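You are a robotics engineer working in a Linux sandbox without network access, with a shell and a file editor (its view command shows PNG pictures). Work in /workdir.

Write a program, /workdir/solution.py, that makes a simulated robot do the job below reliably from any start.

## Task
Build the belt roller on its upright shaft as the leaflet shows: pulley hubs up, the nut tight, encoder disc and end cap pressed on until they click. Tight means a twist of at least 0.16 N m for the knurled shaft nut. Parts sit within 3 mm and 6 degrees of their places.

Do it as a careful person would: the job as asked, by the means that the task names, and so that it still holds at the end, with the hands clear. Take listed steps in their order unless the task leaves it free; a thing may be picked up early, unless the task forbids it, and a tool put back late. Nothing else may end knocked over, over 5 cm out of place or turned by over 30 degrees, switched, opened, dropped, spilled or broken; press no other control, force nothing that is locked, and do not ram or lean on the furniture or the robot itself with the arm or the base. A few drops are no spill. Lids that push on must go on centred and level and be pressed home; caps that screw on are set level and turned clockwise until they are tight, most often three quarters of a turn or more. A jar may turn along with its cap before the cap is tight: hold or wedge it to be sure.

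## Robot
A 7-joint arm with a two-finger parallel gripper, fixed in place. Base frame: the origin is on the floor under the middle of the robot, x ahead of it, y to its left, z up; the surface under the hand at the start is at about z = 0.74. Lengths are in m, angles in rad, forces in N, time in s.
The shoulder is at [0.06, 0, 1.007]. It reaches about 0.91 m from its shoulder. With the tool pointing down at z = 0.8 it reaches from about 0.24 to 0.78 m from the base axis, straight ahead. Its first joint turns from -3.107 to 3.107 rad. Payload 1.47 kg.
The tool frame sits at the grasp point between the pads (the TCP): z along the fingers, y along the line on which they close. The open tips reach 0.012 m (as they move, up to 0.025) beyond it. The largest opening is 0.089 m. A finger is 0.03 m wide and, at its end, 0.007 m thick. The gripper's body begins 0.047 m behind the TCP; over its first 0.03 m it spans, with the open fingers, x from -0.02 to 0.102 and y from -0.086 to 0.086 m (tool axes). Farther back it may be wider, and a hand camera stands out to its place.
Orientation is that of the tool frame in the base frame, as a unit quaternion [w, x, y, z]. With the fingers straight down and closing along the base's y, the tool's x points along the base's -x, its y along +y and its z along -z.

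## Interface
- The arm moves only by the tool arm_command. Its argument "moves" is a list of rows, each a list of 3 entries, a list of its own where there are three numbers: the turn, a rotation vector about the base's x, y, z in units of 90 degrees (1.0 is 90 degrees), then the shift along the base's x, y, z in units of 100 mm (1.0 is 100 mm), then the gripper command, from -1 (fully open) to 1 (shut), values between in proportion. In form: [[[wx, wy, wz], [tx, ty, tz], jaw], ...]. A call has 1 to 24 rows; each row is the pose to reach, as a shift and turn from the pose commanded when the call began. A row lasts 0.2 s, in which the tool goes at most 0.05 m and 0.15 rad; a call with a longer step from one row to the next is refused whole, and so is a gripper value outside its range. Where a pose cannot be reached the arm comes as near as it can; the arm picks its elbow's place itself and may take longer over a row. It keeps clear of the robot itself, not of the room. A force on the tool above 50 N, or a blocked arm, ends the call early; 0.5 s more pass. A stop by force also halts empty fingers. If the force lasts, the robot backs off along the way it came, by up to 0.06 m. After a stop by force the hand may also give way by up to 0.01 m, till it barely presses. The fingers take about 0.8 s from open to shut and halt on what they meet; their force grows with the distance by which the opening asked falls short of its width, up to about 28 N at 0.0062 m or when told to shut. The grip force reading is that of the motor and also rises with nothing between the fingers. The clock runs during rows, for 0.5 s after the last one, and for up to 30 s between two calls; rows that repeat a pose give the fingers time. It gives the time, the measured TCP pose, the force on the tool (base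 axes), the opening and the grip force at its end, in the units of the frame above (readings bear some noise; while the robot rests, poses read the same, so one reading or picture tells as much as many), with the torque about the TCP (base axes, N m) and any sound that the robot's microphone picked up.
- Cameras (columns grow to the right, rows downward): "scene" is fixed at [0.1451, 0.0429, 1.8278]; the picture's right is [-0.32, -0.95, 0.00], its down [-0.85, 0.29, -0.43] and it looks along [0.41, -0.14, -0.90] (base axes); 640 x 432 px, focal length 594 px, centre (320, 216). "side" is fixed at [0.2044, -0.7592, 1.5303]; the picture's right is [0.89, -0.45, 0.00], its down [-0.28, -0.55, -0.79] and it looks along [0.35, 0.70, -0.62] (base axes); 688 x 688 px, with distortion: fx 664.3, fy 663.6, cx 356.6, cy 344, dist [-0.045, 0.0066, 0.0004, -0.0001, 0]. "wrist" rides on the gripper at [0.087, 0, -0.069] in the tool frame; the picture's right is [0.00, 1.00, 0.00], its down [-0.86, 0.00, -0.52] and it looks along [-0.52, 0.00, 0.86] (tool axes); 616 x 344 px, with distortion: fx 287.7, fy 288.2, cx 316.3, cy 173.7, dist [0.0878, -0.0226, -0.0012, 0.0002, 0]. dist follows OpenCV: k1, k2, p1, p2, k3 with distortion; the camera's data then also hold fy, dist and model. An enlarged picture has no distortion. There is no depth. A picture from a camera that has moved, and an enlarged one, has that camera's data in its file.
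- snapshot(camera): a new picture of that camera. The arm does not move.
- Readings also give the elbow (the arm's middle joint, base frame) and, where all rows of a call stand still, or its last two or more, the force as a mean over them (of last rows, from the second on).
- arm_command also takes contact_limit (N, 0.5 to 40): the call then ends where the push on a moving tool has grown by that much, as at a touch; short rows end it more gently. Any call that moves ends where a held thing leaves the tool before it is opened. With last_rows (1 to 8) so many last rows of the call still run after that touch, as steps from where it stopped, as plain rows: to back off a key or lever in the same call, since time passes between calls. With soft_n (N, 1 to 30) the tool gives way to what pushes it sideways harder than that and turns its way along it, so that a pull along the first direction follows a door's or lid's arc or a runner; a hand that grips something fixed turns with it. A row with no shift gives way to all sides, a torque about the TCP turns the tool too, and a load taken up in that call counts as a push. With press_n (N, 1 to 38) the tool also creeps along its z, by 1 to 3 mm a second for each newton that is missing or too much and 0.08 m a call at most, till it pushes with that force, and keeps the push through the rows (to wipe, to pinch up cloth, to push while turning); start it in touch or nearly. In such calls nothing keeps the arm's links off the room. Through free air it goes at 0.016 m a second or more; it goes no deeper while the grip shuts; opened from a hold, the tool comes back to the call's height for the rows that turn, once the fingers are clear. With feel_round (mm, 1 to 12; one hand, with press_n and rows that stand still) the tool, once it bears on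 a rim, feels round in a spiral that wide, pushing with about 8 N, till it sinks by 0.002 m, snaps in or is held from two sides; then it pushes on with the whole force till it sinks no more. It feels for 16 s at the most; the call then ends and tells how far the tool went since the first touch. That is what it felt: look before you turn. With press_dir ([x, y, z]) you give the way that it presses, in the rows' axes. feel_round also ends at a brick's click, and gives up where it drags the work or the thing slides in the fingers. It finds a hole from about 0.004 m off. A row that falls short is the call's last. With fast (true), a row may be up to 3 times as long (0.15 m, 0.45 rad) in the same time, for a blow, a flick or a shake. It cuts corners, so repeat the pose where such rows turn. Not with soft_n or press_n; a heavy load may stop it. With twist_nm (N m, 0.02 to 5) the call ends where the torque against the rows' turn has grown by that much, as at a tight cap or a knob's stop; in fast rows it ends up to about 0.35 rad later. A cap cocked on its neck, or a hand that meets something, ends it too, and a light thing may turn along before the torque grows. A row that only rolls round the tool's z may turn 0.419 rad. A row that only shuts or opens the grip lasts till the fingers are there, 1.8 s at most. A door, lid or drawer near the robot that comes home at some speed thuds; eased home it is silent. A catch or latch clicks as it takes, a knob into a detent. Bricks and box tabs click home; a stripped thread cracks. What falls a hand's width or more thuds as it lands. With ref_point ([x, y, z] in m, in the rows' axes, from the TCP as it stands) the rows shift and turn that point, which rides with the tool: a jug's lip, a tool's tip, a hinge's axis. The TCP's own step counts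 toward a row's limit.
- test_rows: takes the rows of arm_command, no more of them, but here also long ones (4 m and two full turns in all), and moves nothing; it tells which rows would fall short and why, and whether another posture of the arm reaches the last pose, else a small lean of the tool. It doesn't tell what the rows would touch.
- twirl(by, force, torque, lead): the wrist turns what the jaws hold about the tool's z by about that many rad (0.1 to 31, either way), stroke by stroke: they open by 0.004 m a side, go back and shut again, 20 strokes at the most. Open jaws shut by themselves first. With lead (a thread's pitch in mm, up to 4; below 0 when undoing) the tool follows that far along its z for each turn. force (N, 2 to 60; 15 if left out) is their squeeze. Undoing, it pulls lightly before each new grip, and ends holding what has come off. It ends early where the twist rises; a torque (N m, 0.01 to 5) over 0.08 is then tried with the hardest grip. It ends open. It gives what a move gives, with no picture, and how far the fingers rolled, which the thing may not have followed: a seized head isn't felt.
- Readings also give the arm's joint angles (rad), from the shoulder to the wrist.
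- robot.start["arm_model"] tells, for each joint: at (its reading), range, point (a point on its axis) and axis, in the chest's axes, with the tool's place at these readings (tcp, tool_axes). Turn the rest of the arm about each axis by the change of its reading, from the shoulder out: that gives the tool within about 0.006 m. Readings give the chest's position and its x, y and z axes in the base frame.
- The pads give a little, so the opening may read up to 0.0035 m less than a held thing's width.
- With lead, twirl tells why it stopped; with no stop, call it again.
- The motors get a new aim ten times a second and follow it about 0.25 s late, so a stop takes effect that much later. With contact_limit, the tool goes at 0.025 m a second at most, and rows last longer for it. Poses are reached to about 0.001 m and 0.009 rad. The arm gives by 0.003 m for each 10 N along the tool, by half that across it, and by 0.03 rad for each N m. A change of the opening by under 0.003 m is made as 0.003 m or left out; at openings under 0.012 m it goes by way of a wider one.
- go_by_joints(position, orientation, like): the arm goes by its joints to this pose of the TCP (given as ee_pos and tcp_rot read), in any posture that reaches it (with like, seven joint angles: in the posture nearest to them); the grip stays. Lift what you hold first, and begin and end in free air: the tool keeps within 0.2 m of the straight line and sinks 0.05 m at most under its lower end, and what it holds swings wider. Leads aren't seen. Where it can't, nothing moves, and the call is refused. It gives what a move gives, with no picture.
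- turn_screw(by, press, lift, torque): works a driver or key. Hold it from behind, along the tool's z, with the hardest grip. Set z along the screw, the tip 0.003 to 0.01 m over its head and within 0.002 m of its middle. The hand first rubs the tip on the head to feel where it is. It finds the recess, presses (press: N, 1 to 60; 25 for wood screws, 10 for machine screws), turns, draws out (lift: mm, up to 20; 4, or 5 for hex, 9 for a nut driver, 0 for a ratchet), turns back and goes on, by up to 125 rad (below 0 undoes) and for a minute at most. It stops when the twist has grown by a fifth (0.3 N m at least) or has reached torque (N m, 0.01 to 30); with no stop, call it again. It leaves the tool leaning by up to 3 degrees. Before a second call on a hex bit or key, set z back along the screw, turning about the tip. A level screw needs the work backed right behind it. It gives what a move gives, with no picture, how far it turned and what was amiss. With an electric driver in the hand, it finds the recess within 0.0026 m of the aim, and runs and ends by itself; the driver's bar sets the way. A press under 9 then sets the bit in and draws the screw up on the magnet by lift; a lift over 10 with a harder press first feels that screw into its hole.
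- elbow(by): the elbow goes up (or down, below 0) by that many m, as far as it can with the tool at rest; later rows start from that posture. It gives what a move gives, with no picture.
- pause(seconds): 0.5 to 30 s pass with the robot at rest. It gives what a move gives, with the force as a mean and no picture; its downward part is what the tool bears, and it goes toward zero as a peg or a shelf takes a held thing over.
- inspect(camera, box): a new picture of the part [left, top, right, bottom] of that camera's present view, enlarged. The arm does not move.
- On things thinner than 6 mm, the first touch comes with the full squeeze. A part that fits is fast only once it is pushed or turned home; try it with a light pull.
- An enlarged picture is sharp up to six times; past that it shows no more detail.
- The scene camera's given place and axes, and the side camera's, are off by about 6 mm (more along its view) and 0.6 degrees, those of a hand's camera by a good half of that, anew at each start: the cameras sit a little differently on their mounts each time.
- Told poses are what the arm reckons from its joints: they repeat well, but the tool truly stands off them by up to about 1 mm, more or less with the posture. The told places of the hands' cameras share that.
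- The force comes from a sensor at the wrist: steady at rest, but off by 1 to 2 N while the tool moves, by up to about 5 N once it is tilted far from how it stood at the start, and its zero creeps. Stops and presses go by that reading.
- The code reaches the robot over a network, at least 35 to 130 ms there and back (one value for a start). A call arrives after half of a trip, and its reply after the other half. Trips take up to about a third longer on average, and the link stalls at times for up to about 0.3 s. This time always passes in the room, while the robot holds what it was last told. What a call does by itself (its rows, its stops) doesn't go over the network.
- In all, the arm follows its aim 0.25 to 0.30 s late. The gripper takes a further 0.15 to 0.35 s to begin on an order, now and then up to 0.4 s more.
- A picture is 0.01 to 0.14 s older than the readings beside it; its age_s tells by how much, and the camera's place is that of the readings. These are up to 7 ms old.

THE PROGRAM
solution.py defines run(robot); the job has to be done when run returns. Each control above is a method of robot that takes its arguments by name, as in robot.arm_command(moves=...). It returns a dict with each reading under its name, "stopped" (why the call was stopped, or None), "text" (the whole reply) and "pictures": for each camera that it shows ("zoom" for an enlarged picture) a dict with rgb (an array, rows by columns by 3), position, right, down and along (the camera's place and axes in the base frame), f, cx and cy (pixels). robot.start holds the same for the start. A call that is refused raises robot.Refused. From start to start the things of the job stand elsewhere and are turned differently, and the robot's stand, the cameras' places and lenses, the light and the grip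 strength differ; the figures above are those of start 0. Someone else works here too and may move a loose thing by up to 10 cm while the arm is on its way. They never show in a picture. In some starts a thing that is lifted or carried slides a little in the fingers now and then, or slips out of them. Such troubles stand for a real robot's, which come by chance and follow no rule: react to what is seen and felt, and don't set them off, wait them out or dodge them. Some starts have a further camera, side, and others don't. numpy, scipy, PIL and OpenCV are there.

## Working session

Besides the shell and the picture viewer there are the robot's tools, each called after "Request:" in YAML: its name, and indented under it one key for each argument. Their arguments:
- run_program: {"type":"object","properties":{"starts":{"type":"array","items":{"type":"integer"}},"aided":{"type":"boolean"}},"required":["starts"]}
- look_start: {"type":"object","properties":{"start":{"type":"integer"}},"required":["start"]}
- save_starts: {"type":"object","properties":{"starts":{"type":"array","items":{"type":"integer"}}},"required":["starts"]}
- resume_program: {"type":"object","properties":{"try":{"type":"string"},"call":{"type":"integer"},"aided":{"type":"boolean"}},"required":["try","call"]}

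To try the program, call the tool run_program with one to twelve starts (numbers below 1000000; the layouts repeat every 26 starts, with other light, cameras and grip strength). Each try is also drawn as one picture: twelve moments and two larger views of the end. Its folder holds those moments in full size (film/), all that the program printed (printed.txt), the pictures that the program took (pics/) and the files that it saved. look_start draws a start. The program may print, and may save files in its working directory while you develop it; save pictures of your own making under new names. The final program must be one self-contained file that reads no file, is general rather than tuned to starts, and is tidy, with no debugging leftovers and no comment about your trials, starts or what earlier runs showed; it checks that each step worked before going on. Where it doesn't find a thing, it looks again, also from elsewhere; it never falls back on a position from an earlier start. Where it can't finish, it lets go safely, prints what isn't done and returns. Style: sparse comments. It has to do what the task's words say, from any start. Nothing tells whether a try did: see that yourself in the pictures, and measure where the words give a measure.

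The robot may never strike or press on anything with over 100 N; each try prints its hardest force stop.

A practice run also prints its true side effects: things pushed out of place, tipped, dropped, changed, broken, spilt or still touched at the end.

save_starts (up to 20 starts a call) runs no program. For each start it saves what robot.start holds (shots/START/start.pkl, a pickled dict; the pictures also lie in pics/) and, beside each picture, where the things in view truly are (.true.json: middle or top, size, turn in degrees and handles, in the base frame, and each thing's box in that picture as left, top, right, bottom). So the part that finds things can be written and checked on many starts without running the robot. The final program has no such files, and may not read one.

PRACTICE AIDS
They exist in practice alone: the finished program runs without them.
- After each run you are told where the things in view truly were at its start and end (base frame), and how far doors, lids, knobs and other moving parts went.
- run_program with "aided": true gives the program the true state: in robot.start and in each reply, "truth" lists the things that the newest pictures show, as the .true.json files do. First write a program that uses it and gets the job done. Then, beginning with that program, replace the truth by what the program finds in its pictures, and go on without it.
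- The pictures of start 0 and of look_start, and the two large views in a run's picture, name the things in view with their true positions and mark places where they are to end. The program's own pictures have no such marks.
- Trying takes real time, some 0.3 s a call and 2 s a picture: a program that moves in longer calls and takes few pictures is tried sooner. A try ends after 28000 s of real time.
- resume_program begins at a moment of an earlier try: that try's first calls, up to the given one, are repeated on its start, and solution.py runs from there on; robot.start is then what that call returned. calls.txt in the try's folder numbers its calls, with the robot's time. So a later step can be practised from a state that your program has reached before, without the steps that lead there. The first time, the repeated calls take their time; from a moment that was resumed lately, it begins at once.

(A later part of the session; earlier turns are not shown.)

```bash
cd /workdir && cat src/a_base.py src/b_arm.py
```

```text
"""Builds the belt roller on its upright shaft, finding everything with the wrist camera."""
import copy
import functools
import heapq
import itertools
from dataclasses import dataclass

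import cv2
import numpy as np
from scipy import ndimage
from scipy.optimize import least_squares
from scipy.spatial.transform import Rotation

MM = 0.001
UP = np.array([0.0, 0.0, 1.0])
FULL_OPENING = 0.0888


class Trouble(Exception):
    """A step did not work out; it may be tried again."""


def turn(vector):
    return Rotation.from_rotvec(vector).as_matrix()


def turn_between(start, end):
    return Rotation.from_matrix(end @ start.T).as_rotvec()


def unit(v):
    return v / np.linalg.norm(v, axis=-1, keepdims=True)


def heading(angle):
    return np.array([np.cos(angle), np.sin(angle), 0.0])


def degrees_between(a, b):
    return np.degrees(np.arccos(np.clip(a @ b, -1, 1)))


def frame_on(axis):
    """The rotation that takes z to the axis by the shortest way."""
    hinge = np.cross(UP, axis)
    size = np.linalg.norm(hinge)
    return turn((hinge / size if size > 1e-9 else heading(0)) * np.arctan2(size, axis[2]))


def tool_axes(yaw, lean=0.0):
    """Fingers down, the camera towards yaw; a lean above 0 swings the fingers that way too."""
    return turn(UP * yaw) @ turn([0, -lean, 0]) @ np.diag([1.0, -1.0, -1.0])


def tip_reach(opening):
    """How far the finger tips stand beyond the TCP."""
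    return np.interp(opening, [0, 0.016, 0.028, 0.04, 0.055, 0.07, FULL_OPENING],
                     [0.0248, 0.0254, 0.0253, 0.0242, 0.0222, 0.0188, 0.0123])


class Kinematics:
    def __init__(self, start):
        model = start["arm_model"]
        chest, axes = np.array(start["chest position"]), np.array(start["chest axes"])
        self.rest = np.array(model["at"])
        self.low, self.high = np.array(model["range"]).T
        self.points = chest + np.array(model["point"]) @ axes
        self.axes = unit(np.array(model["axis"]) @ axes)
        self.tcp = chest + np.array(model["tcp"]) @ axes
        self.tool = Rotation.from_matrix((np.array(model["tool_axes"]) @ axes).T).as_matrix()
        self.shoulder = self.points[0]

    def forward(self, q):
        rot, shift, points, axes = np.eye(3), np.zeros(3), [], []
        for point, axis, step in zip(self.points, self.axes, turn(self.axes * (q - self.rest)[:, None])):
            points.append(rot @ point + shift)
            axes.append(rot @ axis)
            rot = rot @ step
            shift = points[-1] - rot @ point
        return rot @ self.tcp + shift, rot @ self.tool, np.array(points), np.array(axes)

    def azimuth(self, p):
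        return np.arctan2(p[1] - self.shoulder[1], p[0] - self.shoulder[0])

    def solve(self, p, rot, seed=None):
        """Joint angles with the elbow up, and elbow and wrist a little bent, or None."""
        if np.linalg.norm(p - 0.247 * rot[:, 2] - self.shoulder) > 0.725:
            return None
        if seed is None:
            az = self.azimuth(p - 0.247 * rot[:, 2])
            roll = np.angle(np.exp(1j * (az - np.pi / 2 - np.arctan2(rot[1, 1], rot[0, 1]))))
            seed = [az, 0.3, 0, 1.7, 0, 1.3, roll]
        q = np.array(seed, float)
        for n in range(50):
            tcp, tool, points, axes = self.forward(q)
            error = np.r_[p - tcp, 0.3 * turn_between(tool, rot)]
            if n > 7 and np.linalg.norm(error) < 3e-4:
                return q if q[5] > 0.3 and np.all((q > self.low + 0.12) & (q < self.high - 0.12)) else None
            jac = np.vstack([np.cross(axes, tcp - points).T, 0.3 * axes.T])
            ease = -q * [0, 0, 0.6, 0, 0.3, 0, 0] * (n < 8)
            step = ease + jac.T @ np.linalg.solve(jac @ jac.T + 2e-5 * np.eye(6), error - jac @ ease)
            q += step * min(1, 0.5 / np.abs(step).max())
            q[3] = max(q[3], 0.52)
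        return None


class Arm:
    def __init__(self, robot):
        self.robot = robot
        self.model = Kinematics(robot.start)
        self.width = FULL_OPENING
        self.sounds = []
        self.read(robot.start)

    def read(self, reply):
        self.reply = reply
        w, x, y, z = reply["tcp_rot"]
        self.p = np.array(reply["ee_pos"])
        self.rot = Rotation.from_quat([x, y, z, w]).as_matrix()
        self.q = np.array(reply["joint angles"])
        self.opening = reply["opening"]
        self.force = np.array(reply.get("mean force", reply["wrist_force"]))
        self.sounds += [line for line in reply["text"].splitlines() if line.startswith("heard")]
        return reply

    def rows(self, shift, spin=(0, 0, 0), step=0.04, dwell=0, **options):
        """Shift and turn the tool from where it is. Tells why it was stopped, if it was."""
        shift, spin = np.array(shift, float), np.array(spin, float)
        count = int(np.ceil(max(np.linalg.norm(shift) / step, np.linalg.norm(spin) / 0.12, 1)))
        shares = np.minimum(np.arange(1, count + dwell + 1) / count, 1)
        jaw = float(np.clip(1 - 2 * self.width / FULL_OPENING, -1, 1))
        done = 0.0
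        for first in range(0, len(shares), 24):
            chunk = shares[first:first + 24] - done
            moves = [[(spin * s * 2 / np.pi).tolist(), (shift * s * 10).tolist(), jaw] for s in chunk]
            if self.read(self.robot.arm_command(moves=moves, **options))["stopped"]:
                break
            done += chunk[-1]
        return self.reply["stopped"]

    def move(self, p, rot=None, **options):
        return self.rows(p - self.p, (0, 0, 0) if rot is None else turn_between(self.rot, rot), **options)

    def jaws(self, width):
        self.width = width
        return self.rows((0, 0, 0))

    def swing(self, q):
        p, rot = self.model.forward(q)[:2]
        x, y, z, w = Rotation.from_matrix(rot).as_quat().tolist()
        return self.read(self.robot.go_by_joints(position=p.tolist(), orientation=[w, x, y, z],
                                                 like=q.tolist()))["stopped"]
```

```bash
cd /workdir && cat src/f_plan.py src/g_scout.py
```

```text
JAW_GAP = 0.0045
PAD_HALF = 0.0155
QUIET_FALL = 0.07
LEANS = np.radians([-165, -150, -135, -125, -105, -90, -75, -55, -35, -20, -10, 0, 10, 20, 30, 38, 45, 53, 60, 75,
                    90, 105, 125, 135, 150, 165, 180])


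def box(xs, ys, zs, spacing):
    """Points on the faces of a box given in mm."""
    steps = [np.linspace(a, b, int(np.ceil(abs(b - a) / spacing)) + 1) for a, b in (xs, ys, zs)]
    grid = np.stack(np.meshgrid(*steps, indexing="ij"), -1)
    inner = np.zeros(grid.shape[:3], bool)
    inner[1:-1, 1:-1, 1:-1] = True
    return grid[~inner] * MM


def mirrored(points):
    return np.vstack([points, points * [1, -1, 1]])


BODY = np.vstack([
    box((-20, 28), (-52, 52), (-72, -47), 9), box((-37, 37), (-52, 52), (-150, -80), 11),
    box((-56, -37), (-16, 16), (-120, -83), 9), box((-10, 10), (-62, -42), (-172, -155), 10),
    box((-12.5, 12.5), (-12.5, 12.5), (-12.5, 12.5), 7) @ turn([0, -0.545, 0]).T + [0.093, 0, -0.083],
    box((0, 58), (-5, 5), (-5, 5), 8) @ turn([0, -0.6, 0]).T + [0.037, 0, -0.123]])
FLANGE = np.outer(np.arange(-0.29, -0.15, 0.02), UP)


def finger(narrow, wide):
    """One finger's pad, back and knuckle, over the range of openings."""
    tip, inner, outer = max(tip_reach(narrow), tip_reach(wide)) / MM, narrow / MM / 2, wide / MM / 2
    knuckle = [box((-14, 14), (outer + 10 + out, outer + 10 + out), (tip - 44 - 0.7 * out,) * 2, 7)
               for out in range(0, 40, 7)]
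    return (box((-15.5, 15.5), (inner, outer + 7), (tip - 40, tip), 6.3),
            box((-9, 9), (outer + 7, outer + 13), (tip - 50, tip - 9), 7), np.vstack(knuckle))


def hand(narrow, wide):
    """The hand as groups of points, each with the room it needs beside and below it."""
    pad, back, knuckle = finger(narrow, wide)
    return [(mirrored(np.vstack([pad, back])), 0.002, 0.0007),
            (np.vstack([mirrored(knuckle), BODY]), 0.006, 0.006), (FLANGE, 0.05, 0.045)]


@dataclass
class Grip:
    p: np.ndarray
    rot: np.ndarray
    width: float
    held: Thing
    direct: bool
    cost: float


def pad_places(lean, kind, band):
    """Where a part's middle may lie between the pads, with its axis at this lean, and what each place costs."""
    radius, low, high = band
    tip, up = tip_reach(2 * radius), np.array([np.sin(lean), -np.cos(lean)])
    middles = np.dstack(np.meshgrid(np.arange(-13, 14) * 0.0015, tip + np.arange(-20, 8) * 0.0007)).reshape(-1, 2)
    touch = middles[:, None] + np.linspace(low - high, high - low, 41)[:, None] / 2 * up
    overlap = (high - low) * np.min([np.mean((np.abs(touch[..., 0] + dx) < PAD_HALF) & (touch[..., 1] + dz < tip), 1)
                                     for dx, dz in ((0.001, 0), (-0.001, 0), (0, 0.0005))], axis=0)
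    places = middles - up * (low + high) / 2
    keep = overlap > min(0.003, 0.8 * (high - low))
    if radius < kind.radius:
        pad_corners = np.array([[x, z] for x in (-PAD_HALF, PAD_HALF) for z in (tip, tip - 0.04)])
        keep &= (pad_corners @ up).min() - places @ up > low + 0.0006
    costs = 700 * np.maximum(0.0065 - overlap, 0) + 10 * np.abs(middles[:, 0]) + 40 * (tip - middles[:, 1])
    order = np.flatnonzero(keep)[np.argsort(costs[keep])]
    return np.insert(places[order], 1, 0, axis=1), costs[order]


class Planner:
    """Plans against a height map of the bench, so that whatever is clear stays clear on the way straight up."""

    def __init__(self, bench, model, without=None):
        self.bench, self.model, self.without = bench, model, without
        self.maps = {}

    def heights(self, points, margin):
        if margin not in self.maps:
            self.maps[margin] = self.bench.heights(margin, self.without)
        at = cells(points)
        return self.maps[margin][at[..., 0], at[..., 1]]

    def lift(self, groups, p, rot, extra=0.0):
        """How far the tool has to rise from each of these poses to be clear."""
        needs = []
        for points, margin, headroom in groups:
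            points = p[..., None, :] + points @ np.swapaxes(rot, -1, -2)
            needs.append((self.heights(points, margin + extra) + headroom - points[..., 2]).max(-1))
        return np.max(needs, axis=0)

    def posture(self, p, rot, seed=None):
        """Joint angles that reach the pose with wrist and forearm clear, or None."""
        q = self.model.solve(p, rot, seed)
        if q is None:
            return None
        _, _, joints, axes = self.model.forward(q)
        links = np.vstack([np.linspace(joints[5], joints[3], 10) + side * axes[5] for side in (-0.05, 0, 0.05)])
        return q if np.all(self.heights(links, 0.05) + 0.045 < links[:, 2]) else None

    def crossing(self, start, goal, groups):
        """Poses for going up, across and down from one pose to another."""
        spin = turn_between(start[1], goal[1])
        travel = np.linalg.norm((goal[0] - start[0])[:2]) + 0.15 * np.linalg.norm(spin)
        shares = np.linspace(0, 1, int(travel / 0.008) + 2)
        places, rots = start[0] + np.outer(shares, goal[0] - start[0]), turn(np.outer(shares, spin)) @ start[1]
        lifts = self.lift(groups, places, rots)
        between = np.minimum(shares, 1 - shares) * travel > 0.03
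        if between.any():
            lifts[between] = self.lift(groups, places[between], rots[between], 0.008)
        lowest = self.lift([(groups[0][0], 0.002, 0.0)], places * [0, 0, 1] + [0.3, 0, 0], rots)
        height = np.max(places[:, 2] + np.maximum(lifts + 0.012, lowest + 0.04))
        return [(np.r_[p[:2], max(p[2], height)], rot) for p, rot in (start, goal)] + [goal]

    def can_follow(self, q, start, poses):
        for (a, a_rot), (b, b_rot) in zip([start] + poses, poses):
            spin = turn_between(a_rot, b_rot)
            count = int(np.ceil(np.linalg.norm(b - a) / 0.04 + np.linalg.norm(spin) / 0.25))
            for share in np.arange(1, count + 1) / max(count, 1):
                before, q = q, self.posture(a + share * (b - a), turn(share * spin) @ a_rot, q)
                if q is None or np.abs(q - before).max() > 0.9:
                    return False
        return True

    def route(self, q, start, goal, groups, carrying):
        """Poses that lead to the goal. What is carried is kept low."""
        level, tip = self.bench.level, self.bench.tip
        direct = self.crossing(start, goal, groups)
        if not (carrying and direct[0][0][2] > level + 0.12) and self.can_follow(q, start, direct):
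            return direct
        spots = [goal[0] + radius * heading(a) for radius in (0.07, 0.12) for a in np.arange(12) * np.pi / 6]
        spots += [np.array([x, tip[1] + y, 0]) for x in (0.42, 0.53) for y in (-0.3, -0.15, 0, 0.15, 0.3)]
        spots += [start[0] + 0.08 * heading(a) for a in np.arange(6) * np.pi / 3]
        options = [direct]
        for spot in spots:
            ahead = np.arctan2(*start[1][1::-1, 1]) + np.pi / 2
            square = turn(UP * (self.model.azimuth(spot) - ahead)) @ start[1]
            for rot in (goal[1], start[1], square):
                via = (np.r_[spot[:2], level if carrying else min(start[0][2], goal[0][2])], rot)
                first, second = self.crossing(start, via, groups)[:2], self.crossing(via, goal, groups)
                options.append(first + second)

        def cost(poses):
            places = np.array([start[0]] + [p for p, _ in poses])
            steps, above = np.diff(places, axis=0), (places[1:, 2] + places[:-1, 2]) / 2 - level
            spins = sum(np.linalg.norm(turn_between(a[1], b[1])) * (1 + 8 * carrying * (b[0][2] - level))
                        for a, b in zip([start] + poses, poses))
            return np.linalg.norm(steps, axis=1) @ (1 + 20 * carrying * above) + 0.08 * spins

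        for poses in sorted(options, key=cost):
            if self.can_follow(q, start, poses):
                return poses
        raise Trouble("no way leads there")

    def threadings(self, held, width):
        """Ways to bring a held part down the shaft, best first: cost, tool rotation, the part's lowest height."""
        tip, half = self.bench.tip, held.kind.height / 2
        seat = np.r_[tip[:2], self.bench.rest_for(held.kind) + half]
        upright = frame_on(held.axis).T
        ahead = self.model.azimuth(tip) - np.arctan2(*upright[1::-1, 1]) - np.pi / 2
        yaws = np.radians(np.arange(-150, 151, 15))
        rots = turn(np.outer(ahead + yaws, UP)) @ upright
        lifts = np.maximum(self.lift(hand(width, width + 2 * JAW_GAP), seat - rots @ held.p, rots), 0)
        lean = np.arccos(-held.axis[2])
        costs = (np.where(lifts > QUIET_FALL, 9 + 50 * (lifts - QUIET_FALL), 0) + 5 * lifts + 1.2 * lean ** 2
                 + 0.4 * np.abs(np.abs(yaws) - min(2 * lean, 1.0)) + 2 * (held.axis[0] < -0.2))
        for k in np.argsort(costs):
            low = seat + UP * lifts[k]
            if lifts[k] < 0.003 or low[2] + half < tip[2] - 0.03:
                q = self.posture(tip + UP * (half + 0.025) - rots[k] @ held.p, rots[k])
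                if q is not None and self.posture(low - rots[k] @ held.p, rots[k], q) is not None:
                    yield costs[k], rots[k], low[2]

    def settings(self, held, width):
        """Ways to set a held part down on free bench, upright or else on its side: cost, TCP, tool rotation."""
        spot, groups = self.bench.free_spot(self.without), hand(width, width + 2 * JAW_GAP)
        upright = frame_on(held.axis).T
        for cost, base in [(0, upright)] + [(6, turn(upright[:, 1] * a) @ upright) for a in (-np.pi / 2, np.pi / 2)]:
            ahead = self.model.azimuth(spot) - np.arctan2(*base[1::-1, 1]) - np.pi / 2
            for yaw in np.radians([0, 45, -45, 90, -90, 135, -135]):
                rot = turn(UP * (ahead + yaw)) @ base
                p = spot - rot @ held.p * [1, 1, 0] - UP * (held.placed(held.kind.shape.rings[0]) @ rot[2]).min()
                lift = max(self.lift(groups, p, rot), 0)
                if lift < 0.002 and self.posture(p, rot) is not None:
                    yield cost, p + UP * lift, rot

    def grips(self, part, to_shaft=True):
        """Grips on a part, best first. A direct one goes on to the shaft, any other to the bench first."""
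        kind, queue, count = part.kind, [], itertools.count()
        places = functools.cache(lambda lean, band: pad_places(lean, kind, kind.bands[band]))

        def held_at(place, lean):
            return Thing(kind, place, turn([0, np.pi - lean, 0]))

        @functools.cache
        def onward(lean, band, index):
            held, width = held_at(places(lean, band)[0][index], lean), 2 * kind.bands[band][0]
            ways = [(cost, True) for cost, *_ in itertools.islice(self.threadings(held, width), int(to_shaft))]
            if not ways or ways[0][0] > 7:
                ways += [(cost + 7, False) for cost, *_ in itertools.islice(self.settings(held, width), 1)]
            return min(ways, default=(np.inf, False))

        for axis in [part.axis, -part.axis][:1 + kind.two_faced]:
            level = unit(np.cross(UP, axis)) if abs(axis[2]) < 0.999 else unit(np.cross(heading(0), axis))
            for around, lean in itertools.product(np.radians(np.arange(0, 360, 15)), LEANS):
                y = turn(axis * around) @ level
                z = turn(y * lean) @ -axis
                rot = np.c_[np.cross(y, z), y, z]
                if z[2] < -0.45 and abs(y[2]) < 0.65:
                    aside = np.angle(np.exp(1j * (np.arctan2(y[1], y[0]) + np.pi / 2 - self.model.azimuth(part.p))))
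                    cost = 0.25 * aside ** 2 + 2 * abs(y[2]) + 0.5 * (1 + z[2])
                    for band in range(len(kind.bands)):
                        if len(places(lean, band)[1]):
                            least = places(lean, band)[1][0] + 2 * (len(kind.bands) - 1 - band)
                            queue.append((cost + least + onward(lean, band, 0)[0], next(count), (rot, lean, band)))
        heapq.heapify(queue)
        while queue and queue[0][0] < np.inf:
            cost, _, entry = heapq.heappop(queue)
            if isinstance(entry, Grip):
                yield entry
                continue
            rot, lean, band = entry
            (offsets, costs), width = places(lean, band), 2 * kind.bands[band][0]
            groups, spots = hand(width, width + 2 * JAW_GAP), part.p - offsets @ rot.T
            clear = np.flatnonzero(self.lift(groups[:1], spots, rot) <= 0)[:12]
            clear = clear[self.lift(groups[1:], spots[clear], rot) <= 0] if len(clear) else clear
            if len(clear):
                cramped = self.lift(groups, spots[clear], rot, 0.003) > 0
                k = clear[np.argmin(costs[clear] + 1.5 * cramped)]
                q = self.posture(spots[k], rot)
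                if q is not None and self.posture(spots[k] + 0.045 * UP, rot, q) is not None:
                    further, direct = onward(lean, band, k)
                    cost += np.min(costs[clear] + 1.5 * cramped) - costs[0] + further - onward(lean, band, 0)[0]
                    grip = Grip(spots[k], rot, width, held_at(offsets[k], lean), direct, cost)
                    heapq.heappush(queue, (cost, next(count), grip))


READY = np.array([0.43, 0.0, 1.08]), tool_axes(0, np.radians(15))
SURVEY_BOX = np.array([0.174, 0, 0.852, 0.65])
ROUND_THE_SHAFT = [(-135, 0, 0, 0), (-90, 0, -0.01, -0.09), (-70, 35, -0.06, 0.07), (-20, 0, -0.02, 0.09),
                   (0, 35, -0.1, 0), (20, 0, -0.02, -0.09), (70, 35, -0.06, -0.07), (90, 0, -0.01, 0.09),
                   (135, 0, 0, 0)]


class Scout:
    """Moves the hand about and keeps the picture of the bench up to date."""

    def __init__(self, robot):
        self.arm, self.bench = Arm(robot), Bench()
        self.camera = Camera(self.arm)
        self.chance = np.random.default_rng(0)

    def planner(self, without=None):
        return Planner(self.bench, self.arm.model, without)

    def step(self, p, rot=None, **options):
        stop = self.arm.move(p, rot, **options)
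        if stop:
            raise Trouble(stop)

    def go(self, p, rot, load=None, without=None):
        arm = self.arm
        groups = hand(arm.opening, arm.opening)
        if load:
            groups.append((load.placed(load.kind.shape.rings[0]), 0.003, 0.0))
        for pose in self.planner(without).route(arm.q, (arm.p, arm.rot), (p, rot), groups, bool(load)):
            if np.linalg.norm(pose[0] - arm.p) > 0.0004 or np.linalg.norm(turn_between(arm.rot, pose[1])) > 0.005:
                self.step(*pose)

    def get_ready(self):
        """Goes to the pose above the bench's near edge, with the elbow straight up."""
        if self.bench.to_wall is not None:
            self.go(*READY)
        self.arm.jaws(FULL_OPENING)
        stop = self.arm.swing(self.arm.model.solve(*READY))
        if stop:
            raise Trouble(stop)

    def sweep(self, shifted):
        self.get_ready()
        shift = shifted * self.chance.uniform([-0.05, -0.08, 0], [0, 0, 0.02])
        box, views = SURVEY_BOX * np.tile(self.camera.lens["rgb"].shape[1::-1], 2), []
        for row, (x, lean) in enumerate(((0.72, 31), (0.6, 22), (0.43, 15))):
            for y in (0.36, 0.12, -0.12, -0.36)[::(-1) ** row]:
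                self.step(np.array([x, y, 1.04]) + shift, tool_axes(0, np.radians(lean)))
                views.append(self.camera.window(box))
        return views

    def survey(self, views=()):
        wanted = ORDER[len(self.bench.stack):]
        for attempt in range(3):
            if attempt or not views:
                views = [*views, *self.sweep(True)]
            self.bench.find_parts(views, wanted)
            if len(self.bench.parts) == len(wanted):
                return

    def feel_level(self):
        arm, spot = self.arm, self.bench.free_spot()
        arm.jaws(0.028)
        self.go(spot + UP * (tip_reach(arm.opening) + 0.025), tool_axes(arm.model.azimuth(spot)))
        if not arm.rows(-0.05 * UP, step=0.002, contact_limit=3):
            raise Trouble("the bench was not felt")
        rise = arm.p[2] - tip_reach(arm.opening) - self.bench.level
        self.step(arm.p + 0.04 * UP)
        if abs(rise) > 0.006:
            raise Trouble("the fingers met something other than the bench")
        self.bench.level += rise
        for fixture in [self.bench.plate] + self.bench.boards:
            fixture.p[2] = self.bench.level
        self.bench.tip[2] = self.bench.level + SHAFT_LENGTH

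    def calibrate(self):
        """Finds the camera's error on its mount, and the shaft, from pictures taken all round it."""
        arm, bench, camera = self.arm, self.bench, self.camera
        arm.jaws(FULL_OPENING)
        planner, pairs = self.planner(), []
        for yaw, lean, ahead, aside in ROUND_THE_SHAFT:
            yaw = arm.model.azimuth(bench.tip) + np.radians(yaw)
            rot = tool_axes(yaw, np.radians(lean))
            for back in (0, 0.02, 0.04):
                p = bench.tip + turn(UP * yaw) @ [ahead, aside, 0.06] - back * heading(0)
                if planner.lift(hand(arm.opening, arm.opening), p, rot) < 0 and planner.posture(p, rot) is not None:
                    self.go(p, rot)
                    pairs.append((camera.look(bench.plate.p, 0.075), camera.look(bench.tip, 0.02)))
                    break
        self.pairs = pairs
        self.adjust(pairs)

    def adjust(self, pairs):
        bench, camera = self.bench, self.camera
        marks = np.vstack([PLATE.solids[0][0], [0, 0, 0.028]])

        def placed(x):
            return Thing(PLATE, np.r_[x[6:8], bench.level], turn(UP * x[8]))

        def misses(x):
            seen = [(view, placed(x).placed(marks), pixels, 0.6) for view, pixels in plates]
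            seen += [(view, x[9:], pixels, 1) for view, pixels in tips]
            gaps = [weight * (view.project(at, x[:6]) - pixels).ravel() / view.scale(np.atleast_2d(at)[0])
                    for view, at, pixels, weight in seen]
            upright = x[9:] - placed(x).p - UP * SHAFT_LENGTH
            return np.concatenate(gaps + [0.5 * upright, 0.03 * x[:3], 0.02 * x[3:6]]) / MM

        x = np.r_[camera.error, bench.plate.p[:2], np.arctan2(*bench.plate.rot[1::-1, 0]), bench.tip]
        for reach in (0.012, 0.004, 0.002):
            plates, tips = [], []
            for far, near in pairs:
                p = seek(PLATE.shape, bench.plate.p, bench.plate.rot, far, reach)[0]
                plate = Thing(PLATE, *fit(PLATE.studs, p, bench.plate.rot, [far],
                                          leeway(0.002 * np.eye(3), [0.02 * UP]), [2, 1, 1, 0, 0]))
                if plate.score > 0.25:
                    plates.append((far, far.project(plate.placed(marks))))
                tip, score = self.tip_in(near, reach)
                if score > 0.25:
                    tips.append((near, near.project(tip)))
            x = least_squares(misses, x, loss="cauchy", f_scale=0.5, x_scale=MM).x
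            camera.error, bench.plate, bench.tip = x[:6], placed(x), x[9:]
            self.report = len(plates), len(tips), np.sqrt(np.mean(misses(x) ** 2)), np.abs(misses(x)).max()
        if min(len(plates), len(tips)) < 4 or np.median(np.abs(misses(x))) > 0.6:
            raise Trouble("the pictures of the shaft do not agree")

    def tip_in(self, view, reach):
        p = seek(SHAFT_TIP, self.bench.tip, np.eye(3), view, reach)[0]
        return fit(SHAFT_TIP, p, np.eye(3), [view], leeway(MM * view.pose()[1][:2]), [3, 2, 1, 0, 0])[::2]

    def viewpoints(self, part, hidden=0.1):
        """Tool poses from which the camera has a clear view of a part, and the direction of that view."""
        camera, planner = self.camera, self.planner()
        groups, rim = hand(FULL_OPENING, FULL_OPENING), part.placed(part.kind.shape.rings[0])
        for distance, yaw, lean, side in itertools.product((0.24, 0.31, 0.38), (0, 45, -45, 90, -90), (15, 0, 31, 45),
                                                           (0.35, -0.35)):
            rot = tool_axes(self.arm.model.azimuth(part.p) + np.radians(yaw), np.radians(lean))
            ray = rot @ (unit(np.array([side, -0.2, 1])) @ camera.axes)
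            eye = part.p - distance * ray
            p = eye - rot @ camera.place
            if (planner.lift(groups, p, rot, 0.01) < -0.02 and self.bench.behind_shaft(eye, rim).mean() <= hidden
                    and planner.posture(p, rot) is not None):
                yield p, rot, ray

    def stereo(self, part):
        """Two enlarged pictures of a part from well apart."""
        views, rays = [], []
        for p, rot, ray in self.viewpoints(part):
            if all(degrees_between(ray, other) > 22 for other in rays):
                self.go(p, rot)
                if self.arm.width < FULL_OPENING:
                    self.arm.jaws(FULL_OPENING)
                views.append(self.camera.look(part.p, 0.03))
                rays.append(ray)
            if len(views) == 2:
                return views
        raise Trouble("there is no clear view of the part")

    def study(self, part):
        """The part's pose as seen from close by."""
        views = self.stereo(part)
        found = self.bench.recognise(part.kind, part.p, views, 0.008)
        if found.score < 0.26 or not self.bench.has_its_colour(found, views):
            raise Trouble(f"the {part.kind.name} is not where it was seen")
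        self.bench.parts[self.bench.parts.index(part)] = found
        return found

    def sight(self, part, reach):
        """Where a part that should lie just so shows from here, at its height."""
        view = self.camera.look(part.p, part.kind.radius + 0.008)
        guess = Thing(part.kind, seek(part.kind.shape, part.p, part.rot, view, reach)[0], part.rot)
        return refit(guess, view, 0.001, 0.02), view
```

```bash
cd /workdir && cat src/h_job.py src/d_shapes.py
```

```text
class Job(Scout):
    def __init__(self, robot):
        super().__init__(robot)
        self.held, self.grip = None, None

    def prepare(self):
        views = self.sweep(False)
        self.bench.find_fixtures(views)
        self.feel_level()
        self.calibrate()
        self.bench.find_fixtures(views)
        self.survey(views)

    def best_grip(self, part, to_shaft):
        return next(self.planner(part).grips(part, to_shaft), None)

    def choose(self, kind):
        """The part to take next, and whether it goes to the shaft or only out of the way."""
        bench = self.bench
        future = copy.copy(bench)
        future.stack = ORDER[:-3]
        for part in bench.parts:
            if np.linalg.norm((part.p - bench.tip)[:2]) < 0.07 and part.kind is not kind:
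                if next(Planner(future, self.arm.model, part).grips(part, False), None) is None:
                    if self.best_grip(part, False):
                        return part, False
        parts = bench.parts_of(kind)
        grips = [(grip.cost, k) for k, grip in enumerate(self.best_grip(part, True) for part in parts) if grip]
        if grips:
            return parts[min(grips)[1]], True
        if not parts:
            raise Trouble(f"no {kind.name} is in sight")
        for other in sorted(bench.parts, key=lambda other: np.linalg.norm(other.p - parts[0].p))[1:4]:
            if np.linalg.norm(other.p - parts[0].p) < 0.09 and self.best_grip(other, False):
                return other, False
        raise Trouble(f"the {kind.name} cannot be gripped where it lies")

    def pick(self, part, to_shaft):
        arm = self.arm
        part = self.study(part)
        grip = self.grip = self.best_grip(part, to_shaft)
        if grip is None:
            raise Trouble(f"the {part.kind.name} cannot be gripped where it lies")
        arm.jaws(grip.width + 2 * JAW_GAP)
        self.go(grip.p + 0.045 * UP, grip.rot)
        seen, view = self.sight(part, 0.004)
        p = grip.p
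        if self.bench.behind_shaft(view.origin, part.placed(part.kind.shape.rings[0])).mean() < 0.3:
            if seen.score < 0.4 * part.score:
                raise Trouble(f"the {part.kind.name} has moved")
            p = p + view.on_plane(view.project(seen.p), part.p[2]) - part.p
        self.step(p + 0.03 * UP, grip.rot)
        if arm.move(p, grip.rot, step=0.004, contact_limit=4):
            if arm.p[2] > p[2] + 0.002:
                raise Trouble("the fingers met something on the way down")
            arm.rows(0.0006 * UP)
        held = Thing(part.kind, grip.held.p + arm.rot.T @ (p - arm.p) * [1, 0, 1], grip.held.rot)
        arm.jaws(0)
        if not -0.004 < arm.opening - grip.width < 0.002:
            arm.jaws(grip.width + 2 * JAW_GAP)
            raise Trouble(f"the fingers did not shut on the {part.kind.name} as planned")
        self.held = held
        self.bench.parts.remove(part)
        self.step(arm.p + 0.035 * UP, step=0.012)
        self.look_in_hand()

    def look_in_hand(self):
        arm, held, kind = self.arm, self.held, self.held.kind
        p, rot, hinge = arm.p + arm.rot @ held.p, arm.rot @ held.rot, arm.rot[:, 1]
        view = self.camera.look(p, kind.radius + 0.009)
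        freedom = leeway(arm.rot.T * [[0.002], [0.0005], [0.002]], [0.08 * hinge])
        guesses = []
        for angle in (0, 0.2, -0.2, 0.4, -0.4, 0.65, -0.65):
            tilted = turn(hinge * angle) @ rot
            start = seek(kind.shape, p, tilted, view, 0.007)[0]
            guesses.append(Thing(kind, *fit(kind.shape, start, tilted, [view], freedom, [8, 6, 4, 2, 1, 1, 0, 0])))
            guesses[-1].score -= 0.05 * abs(angle)
        seen = max(guesses, key=lambda guess: guess.score)
        if seen.score < 0.12 or arm.opening < self.grip.width - 0.005:
            raise Trouble(f"the {kind.name} is not seen in the hand")
        self.held = Thing(kind, arm.rot.T @ (seen.p - arm.p), arm.rot.T @ seen.rot, seen.score)

    def let_go(self):
        self.arm.jaws(max(self.arm.opening, self.grip.width) + 2 * JAW_GAP)
        self.held = None

    def set_down(self):
        arm, held = self.arm, self.held
        _, p, rot = next(self.planner().settings(held, self.grip.width), (0, None, None))
        if p is None:
            raise Trouble(f"there is no place to set the {held.kind.name} down")
        self.go(p + 0.025 * UP, rot, held)
        arm.rows(-0.027 * UP, step=0.003, contact_limit=3)
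        self.bench.parts.append(Thing(held.kind, arm.p + arm.rot @ held.p, arm.rot @ held.rot))
        self.let_go()
        self.step(arm.p + 0.045 * UP, step=0.015)

    def hover(self):
        """Brings the held part over the shaft, upright. Gives the lowest height that its middle may go to."""
        for _ in range(3):
            held = self.held
            _, rot, low = next(self.planner().threadings(held, self.grip.width), (0, None, None))
            if rot is None:
                break
            above = self.bench.tip + UP * (held.kind.height / 2 + 0.012)
            if np.linalg.norm(self.arm.p + self.arm.rot @ held.p - above) < 0.02:
                self.step(above - rot @ held.p, rot)
            else:
                self.go(above - rot @ held.p, rot, held)
            self.look_in_hand()
            if np.linalg.norm(self.held.p - held.p) < 0.0015 and degrees_between(self.held.axis, held.axis) < 3:
                rot = frame_on(rot @ self.held.axis).T @ rot
                self.step(above - 0.007 * UP - rot @ self.held.p, rot)
                return low
        raise Trouble(f"the {self.held.kind.name} does not sit well in the hand")

    def thread(self):
        arm, kind, tip = self.arm, self.held.kind, self.bench.tip
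        low = self.hover()
        top, zero, stops = arm.p[2], arm.force, 0
        seated = low < self.bench.rest_for(kind) + kind.height / 2 + 0.001
        bottom = low - (arm.rot @ self.held.p)[2] - 0.002 * seated
        while arm.p[2] > bottom + 0.0007 and stops < 3:
            aside = np.clip((arm.force - zero) * [1, 1, 0] * 0.00012, -0.0008, 0.0008)
            stop = arm.rows(aside - UP * min(arm.p[2] - bottom, 0.024), step=0.004, dwell=2, contact_limit=5)
            if arm.opening < self.grip.width - 0.005:
                break
            stops += bool(stop)
            if stop and arm.p[2] < bottom + 0.005:
                break
        depth = tip[2] - (arm.p + arm.rot @ self.held.p)[2] + kind.height / 2
        if depth < min(0.015, HANGS.get(kind, 1) - 0.003) and arm.opening > self.grip.width - 0.005:
            self.step(np.r_[arm.p[:2], top + 0.007], step=0.01)
            raise Trouble(f"the {kind.name} did not go onto the shaft")
        self.let_go()
        self.step(np.r_[arm.p[:2], top + 0.01], step=0.02)

    def height_on_shaft(self, kind, bottom):
        """How far above this height a part is seen on the shaft, or None if it is not seen near it."""
        part = Thing(kind, np.r_[self.bench.tip[:2], bottom + kind.height / 2], np.eye(3))
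        for p, rot, ray in itertools.islice(self.viewpoints(part, 1), 2):
            self.go(p, rot)
            self.arm.jaws(FULL_OPENING)
            seen, view = self.sight(part, 0.002)
            ray = seen.p - view.origin
            share = (part.p - view.origin)[:2] @ ray[:2] / (ray[:2] @ ray[:2])
            if seen.score > 0.15:
                return view.origin[2] + share * ray[2] - part.p[2]
        return None

    def straddle(self, width, tips):
        """Lowers the open fingers round the shaft till their tips are at this height."""
        arm, tip = self.arm, self.bench.tip
        arm.jaws(width)
        self.go(tip + UP * (tip_reach(width) + 0.012), tool_axes(arm.model.azimuth(tip)))
        self.step(np.r_[tip[:2], tips + tip_reach(width)], step=0.004, contact_limit=5)

    def withdraw(self, width):
        self.arm.jaws(width)
        self.step(np.r_[self.arm.p[:2], self.bench.tip[2] + 0.05], step=0.015)

    def tighten(self):
        arm = self.arm
        self.straddle(0.042, self.bench.rest_for(NUT) + 0.002)
        for _ in range(7):
            if arm.read(arm.robot.twirl(by=31, force=15, torque=0.22, lead=1.75))["stopped"]:
                break
        arm.jaws(0)
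        before = arm.rot
        stop = arm.rows((0, 0, 0), -0.3 * UP, twist_nm=0.2)
        tight = stop and np.linalg.norm(turn_between(before, arm.rot)) < 0.15
        self.withdraw(0.042)
        if not tight:
            raise Trouble("the nut is not tight")

    def press_home(self):
        arm, heard = self.arm, len(self.arm.sounds)
        for force in (12, 22, 30, 38):
            arm.rows((0, 0, 0), dwell=8, press_n=force, soft_n=1)
            if any("snap" in sound for sound in arm.sounds[heard:]):
                break
        arm.rows((0, 0, 0), dwell=8, press_n=1, soft_n=1)
        return any("snap" in sound for sound in arm.sounds[heard:])

    def press_disc(self):
        self.straddle(0.025, self.bench.rest_for(DISC) + 0.0045)
        self.arm.jaws(0)
        clicked = self.press_home()
        self.withdraw(0.025)
        if not clicked:
            raise Trouble("the disc did not click")

    def press_cap(self):
        self.straddle(0, self.bench.rest_for(CAP) + CAP.height + 0.002)
        clicked = self.press_home()
        self.arm.rows(0.03 * UP, step=0.015)
        if not clicked:
            raise Trouble("the cap did not click")

    def add(self, kind):
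        for _ in range(12):
            try:
                part, to_shaft = self.choose(kind)
                self.pick(part, to_shaft)
                if not self.grip.direct:
                    self.set_down()
                    continue
                self.thread()
                if self.height_on_shaft(kind, self.bench.rest_for(kind)) is not None:
                    return
            except Trouble as trouble:
                print("Trying again:", trouble)
                if self.held and self.arm.opening > self.grip.width - 0.005:
                    self.set_down()
                self.held = None
            self.survey()
        raise Trouble(f"the {kind.name} is not on the shaft")

    def build(self):
        self.prepare()
        for kind in ORDER[len(self.bench.stack):]:
            self.add(kind)
            if kind is NUT:
                self.tighten()
            elif kind is DISC:
                self.press_disc()
            elif kind is CAP:
                self.press_cap()
            self.bench.stack.append(kind)
        self.get_ready()


@dataclass(eq=False)
class Kind:
    """A kind of part, with its origin at half height. Bands are the walls that can be gripped: radius, from, to."""
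    name: str
    colour: str
    radius: float
    height: float
    shape: Turned
    bands: np.ndarray
    two_faced: bool


def part_kind(name, colour, section, circles, bands, two_faced=False, stripes=()):
    radius, height = np.max(section, axis=0)
    if two_faced:
        circles = circles + [(r, height - z) for r, z in circles]
    return Kind(name, colour, radius * MM, height * MM, Turned(section, circles, height / 2, stripes),
                (np.array(bands) - [0, height / 2, height / 2]) * MM, two_faced)


def sleeve(name, colour, radius, height, circles=()):
    section = [(7, 0), (radius - 0.4, 0), (radius, 0.4), (radius, height - 0.4), (radius - 0.4, height), (7, height),
               (6.3, height - 0.7), (6.3, 0.7)]
    circles = [(6.3, 0.7), (7, 0), (radius - 0.4, 0), (radius, 0.4), *circles]
    return part_kind(name, colour, section, circles, [(radius, 0.5, height - 0.5)], True)


BEARING = sleeve("bearing", "red", 14, 8, [(8.8, 0), (12, 0)])
SHORT = sleeve("short spacer", "dark", 9.5, 10)
LONG = sleeve("long spacer", "blue", 10.5, 22)
NUT = sleeve("nut", "yellow", 15, 13)
PULLEY = part_kind(
    "pulley", "plain",
    [(7, 0), (16.6, 0), (17, 0.4), (17, 1.8), (14, 4), (14, 5), (17, 7.3), (17, 8.6), (16.6, 9), (10.5, 9),
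     (10.5, 15.6), (10.1, 16), (7, 16), (6.3, 15.3), (6.3, 0.7)],
    [(6.3, 0.7), (7, 0), (16.6, 0), (17, 1.8), (17, 7.3), (16.6, 9), (10.5, 9), (10.5, 15.6), (10.1, 16), (7, 16),
     (6.3, 15.3)],
    [(17, 0.4, 8.6), (10.5, 9, 15.5)])
DISC = part_kind(
    "encoder disc", "dark",
    [(4.6, 0), (20, 0), (20, 3), (8, 3), (8, 11.6), (7.6, 12), (4.6, 12), (4, 11.3), (4, 0.7)],
    [(4, 0.7), (20, 0), (20, 3), (14.9, 3), (8, 3), (7.6, 12), (4.6, 12)], [(20, 0, 3), (8, 3, 11.5)],
    stripes=[(16.2, 3), (17.6, 3)])
CAP = part_kind("end cap", "yellow", [(4, 0), (8, 0), (8, 12.3), (5, 15), (0, 15), (0, 12), (4, 12)],
                [(4, 0), (8, 0), (8, 12.3), (5, 15)], [(8, 0, 12.3)])

ORDER = [BEARING, SHORT, PULLEY, PULLEY, PULLEY, LONG, PULLEY, PULLEY, PULLEY, SHORT, BEARING, NUT, DISC, CAP]
KINDS = list(dict.fromkeys(ORDER))
SHAFT_LENGTH = 0.2253
SHAFT_SEAT = 0.034
HANGS = {NUT: 0.0268, DISC: 0.021, CAP: 0.0083}
SHAFT_TIP = Turned([(0, -30), (6, -30), (6, -24.4), (5, -22.4), (4, -22.4), (4, -1.3), (3, 0), (0, 0)],
                   [(3, 0)] * 3 + [(4, -1.3), (5, -22.4)], 0)


class Fixture:
    """A slab with studs (x, y, radius, top) and blocks (x, y, half x, half y, top) on it, in mm from the bench."""

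    def __init__(self, half, top, studs, blocks=(), label=None):
        self.half, self.top = np.array(half) * MM, top * MM
        self.label = label and corners(*np.array(label) * MM)
        self.solids = [(corners(0, 0, *self.half, self.top), 0.0)]
        self.solids += [(corners(*np.array(block) * MM), 0.0) for block in blocks]
        outlines, rings = [side for outline, _ in self.solids[:2] for side in sides(outline)], []
        for x, y, radius, height in np.array(studs) * MM:
            self.solids.append((np.array([[x, y, height]]), radius))
            points, tangents = ring(radius, height)
            rings.append((points + [x, y, 0], tangents))
        self.shape, self.studs = Drawn(outlines + rings), Drawn(rings)


PLATE = Fixture((40, 60), 10, [(x, y, r, z) for x in (-27, 27) for y in (-47, 47)
                               for r, z in ((5.85, 10.8), (4.4, 13.1), (2, 16))] + [(0, 0, 9, 33.8)],
                [(0, 0, 18, 26, 28), (-21, -17, 4, 5, 24)])
BOARDS = [Fixture((75, half), 8, [(x, y, 5, 14) for x in (-22, 40) for y in (-step, 0, step)],
                  label=(-66, 0, 6, 46, 8)) for half, step in ((100, 64), (95, 60))]


@dataclass(eq=False)
class Thing:
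    kind: object
    p: np.ndarray
    rot: np.ndarray
    score: float = 0.0

    @property
    def axis(self):
        return self.rot[:, 2]

    def placed(self, points):
        return self.p + points @ self.rot.T

    def lowest(self):
        points = self.placed(self.kind.shape.rings[0])
        return points[points[:, 2].argmin()]


def poses_of(kind, spot, level):
    """Ways in which a part may rest near a spot: upright, leaning, on its side and upside down."""
    tilts = [(0, 1), (15, 8), (30, 12), (46, 16)] + [(90, 24)] * (kind is not DISC)
    tilts += [(140, 12), (160, 8), (180, 1)] * (not kind.two_faced)
    for tilt, count in tilts:
        for k in range(count // 2 if tilt == 90 and kind.two_faced else count):
            rot = turn(heading(2 * np.pi * k / count) * np.radians(tilt))
            yield Thing(kind, np.r_[spot[:2], level - (kind.shape.rings[0] @ rot[2]).min()], rot)


def refit(part, view, shift, tilt):
    blurs = [round(blur * MM * view.scale(part.p)) for blur in (0.7, 0.5, 0.3, 0.15, 0, 0)]
    freedom = leeway(shift * np.eye(3), tilt * part.rot.T[:2])
    return Thing(part.kind, *fit(part.kind.shape, part.p, part.rot, [view], freedom, blurs))


def triangulated(fits, views):
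    """Joins fits made in single views; the arm's reckoning differs a little from one to the next."""
    trust = [max(one.score, 0.01) ** 2 for one in fits]
    rays = [unit(one.p - view.origin) for one, view in zip(fits, views)]
    across = [np.eye(3) - 0.98 * np.outer(ray, ray) for ray in rays]
    p = np.linalg.solve(np.average(across, 0, trust), np.average([a @ one.p for a, one in zip(across, fits)], 0, trust))
    misses = [np.linalg.norm(a @ (one.p - p)) for a, one in zip(across, fits)]
    score = np.mean([one.score * np.exp(-(miss / 0.004) ** 2) for one, miss in zip(fits, misses)])
    return Thing(fits[0].kind, p, frame_on(unit(np.average([one.axis for one in fits], 0, trust))), score)
```

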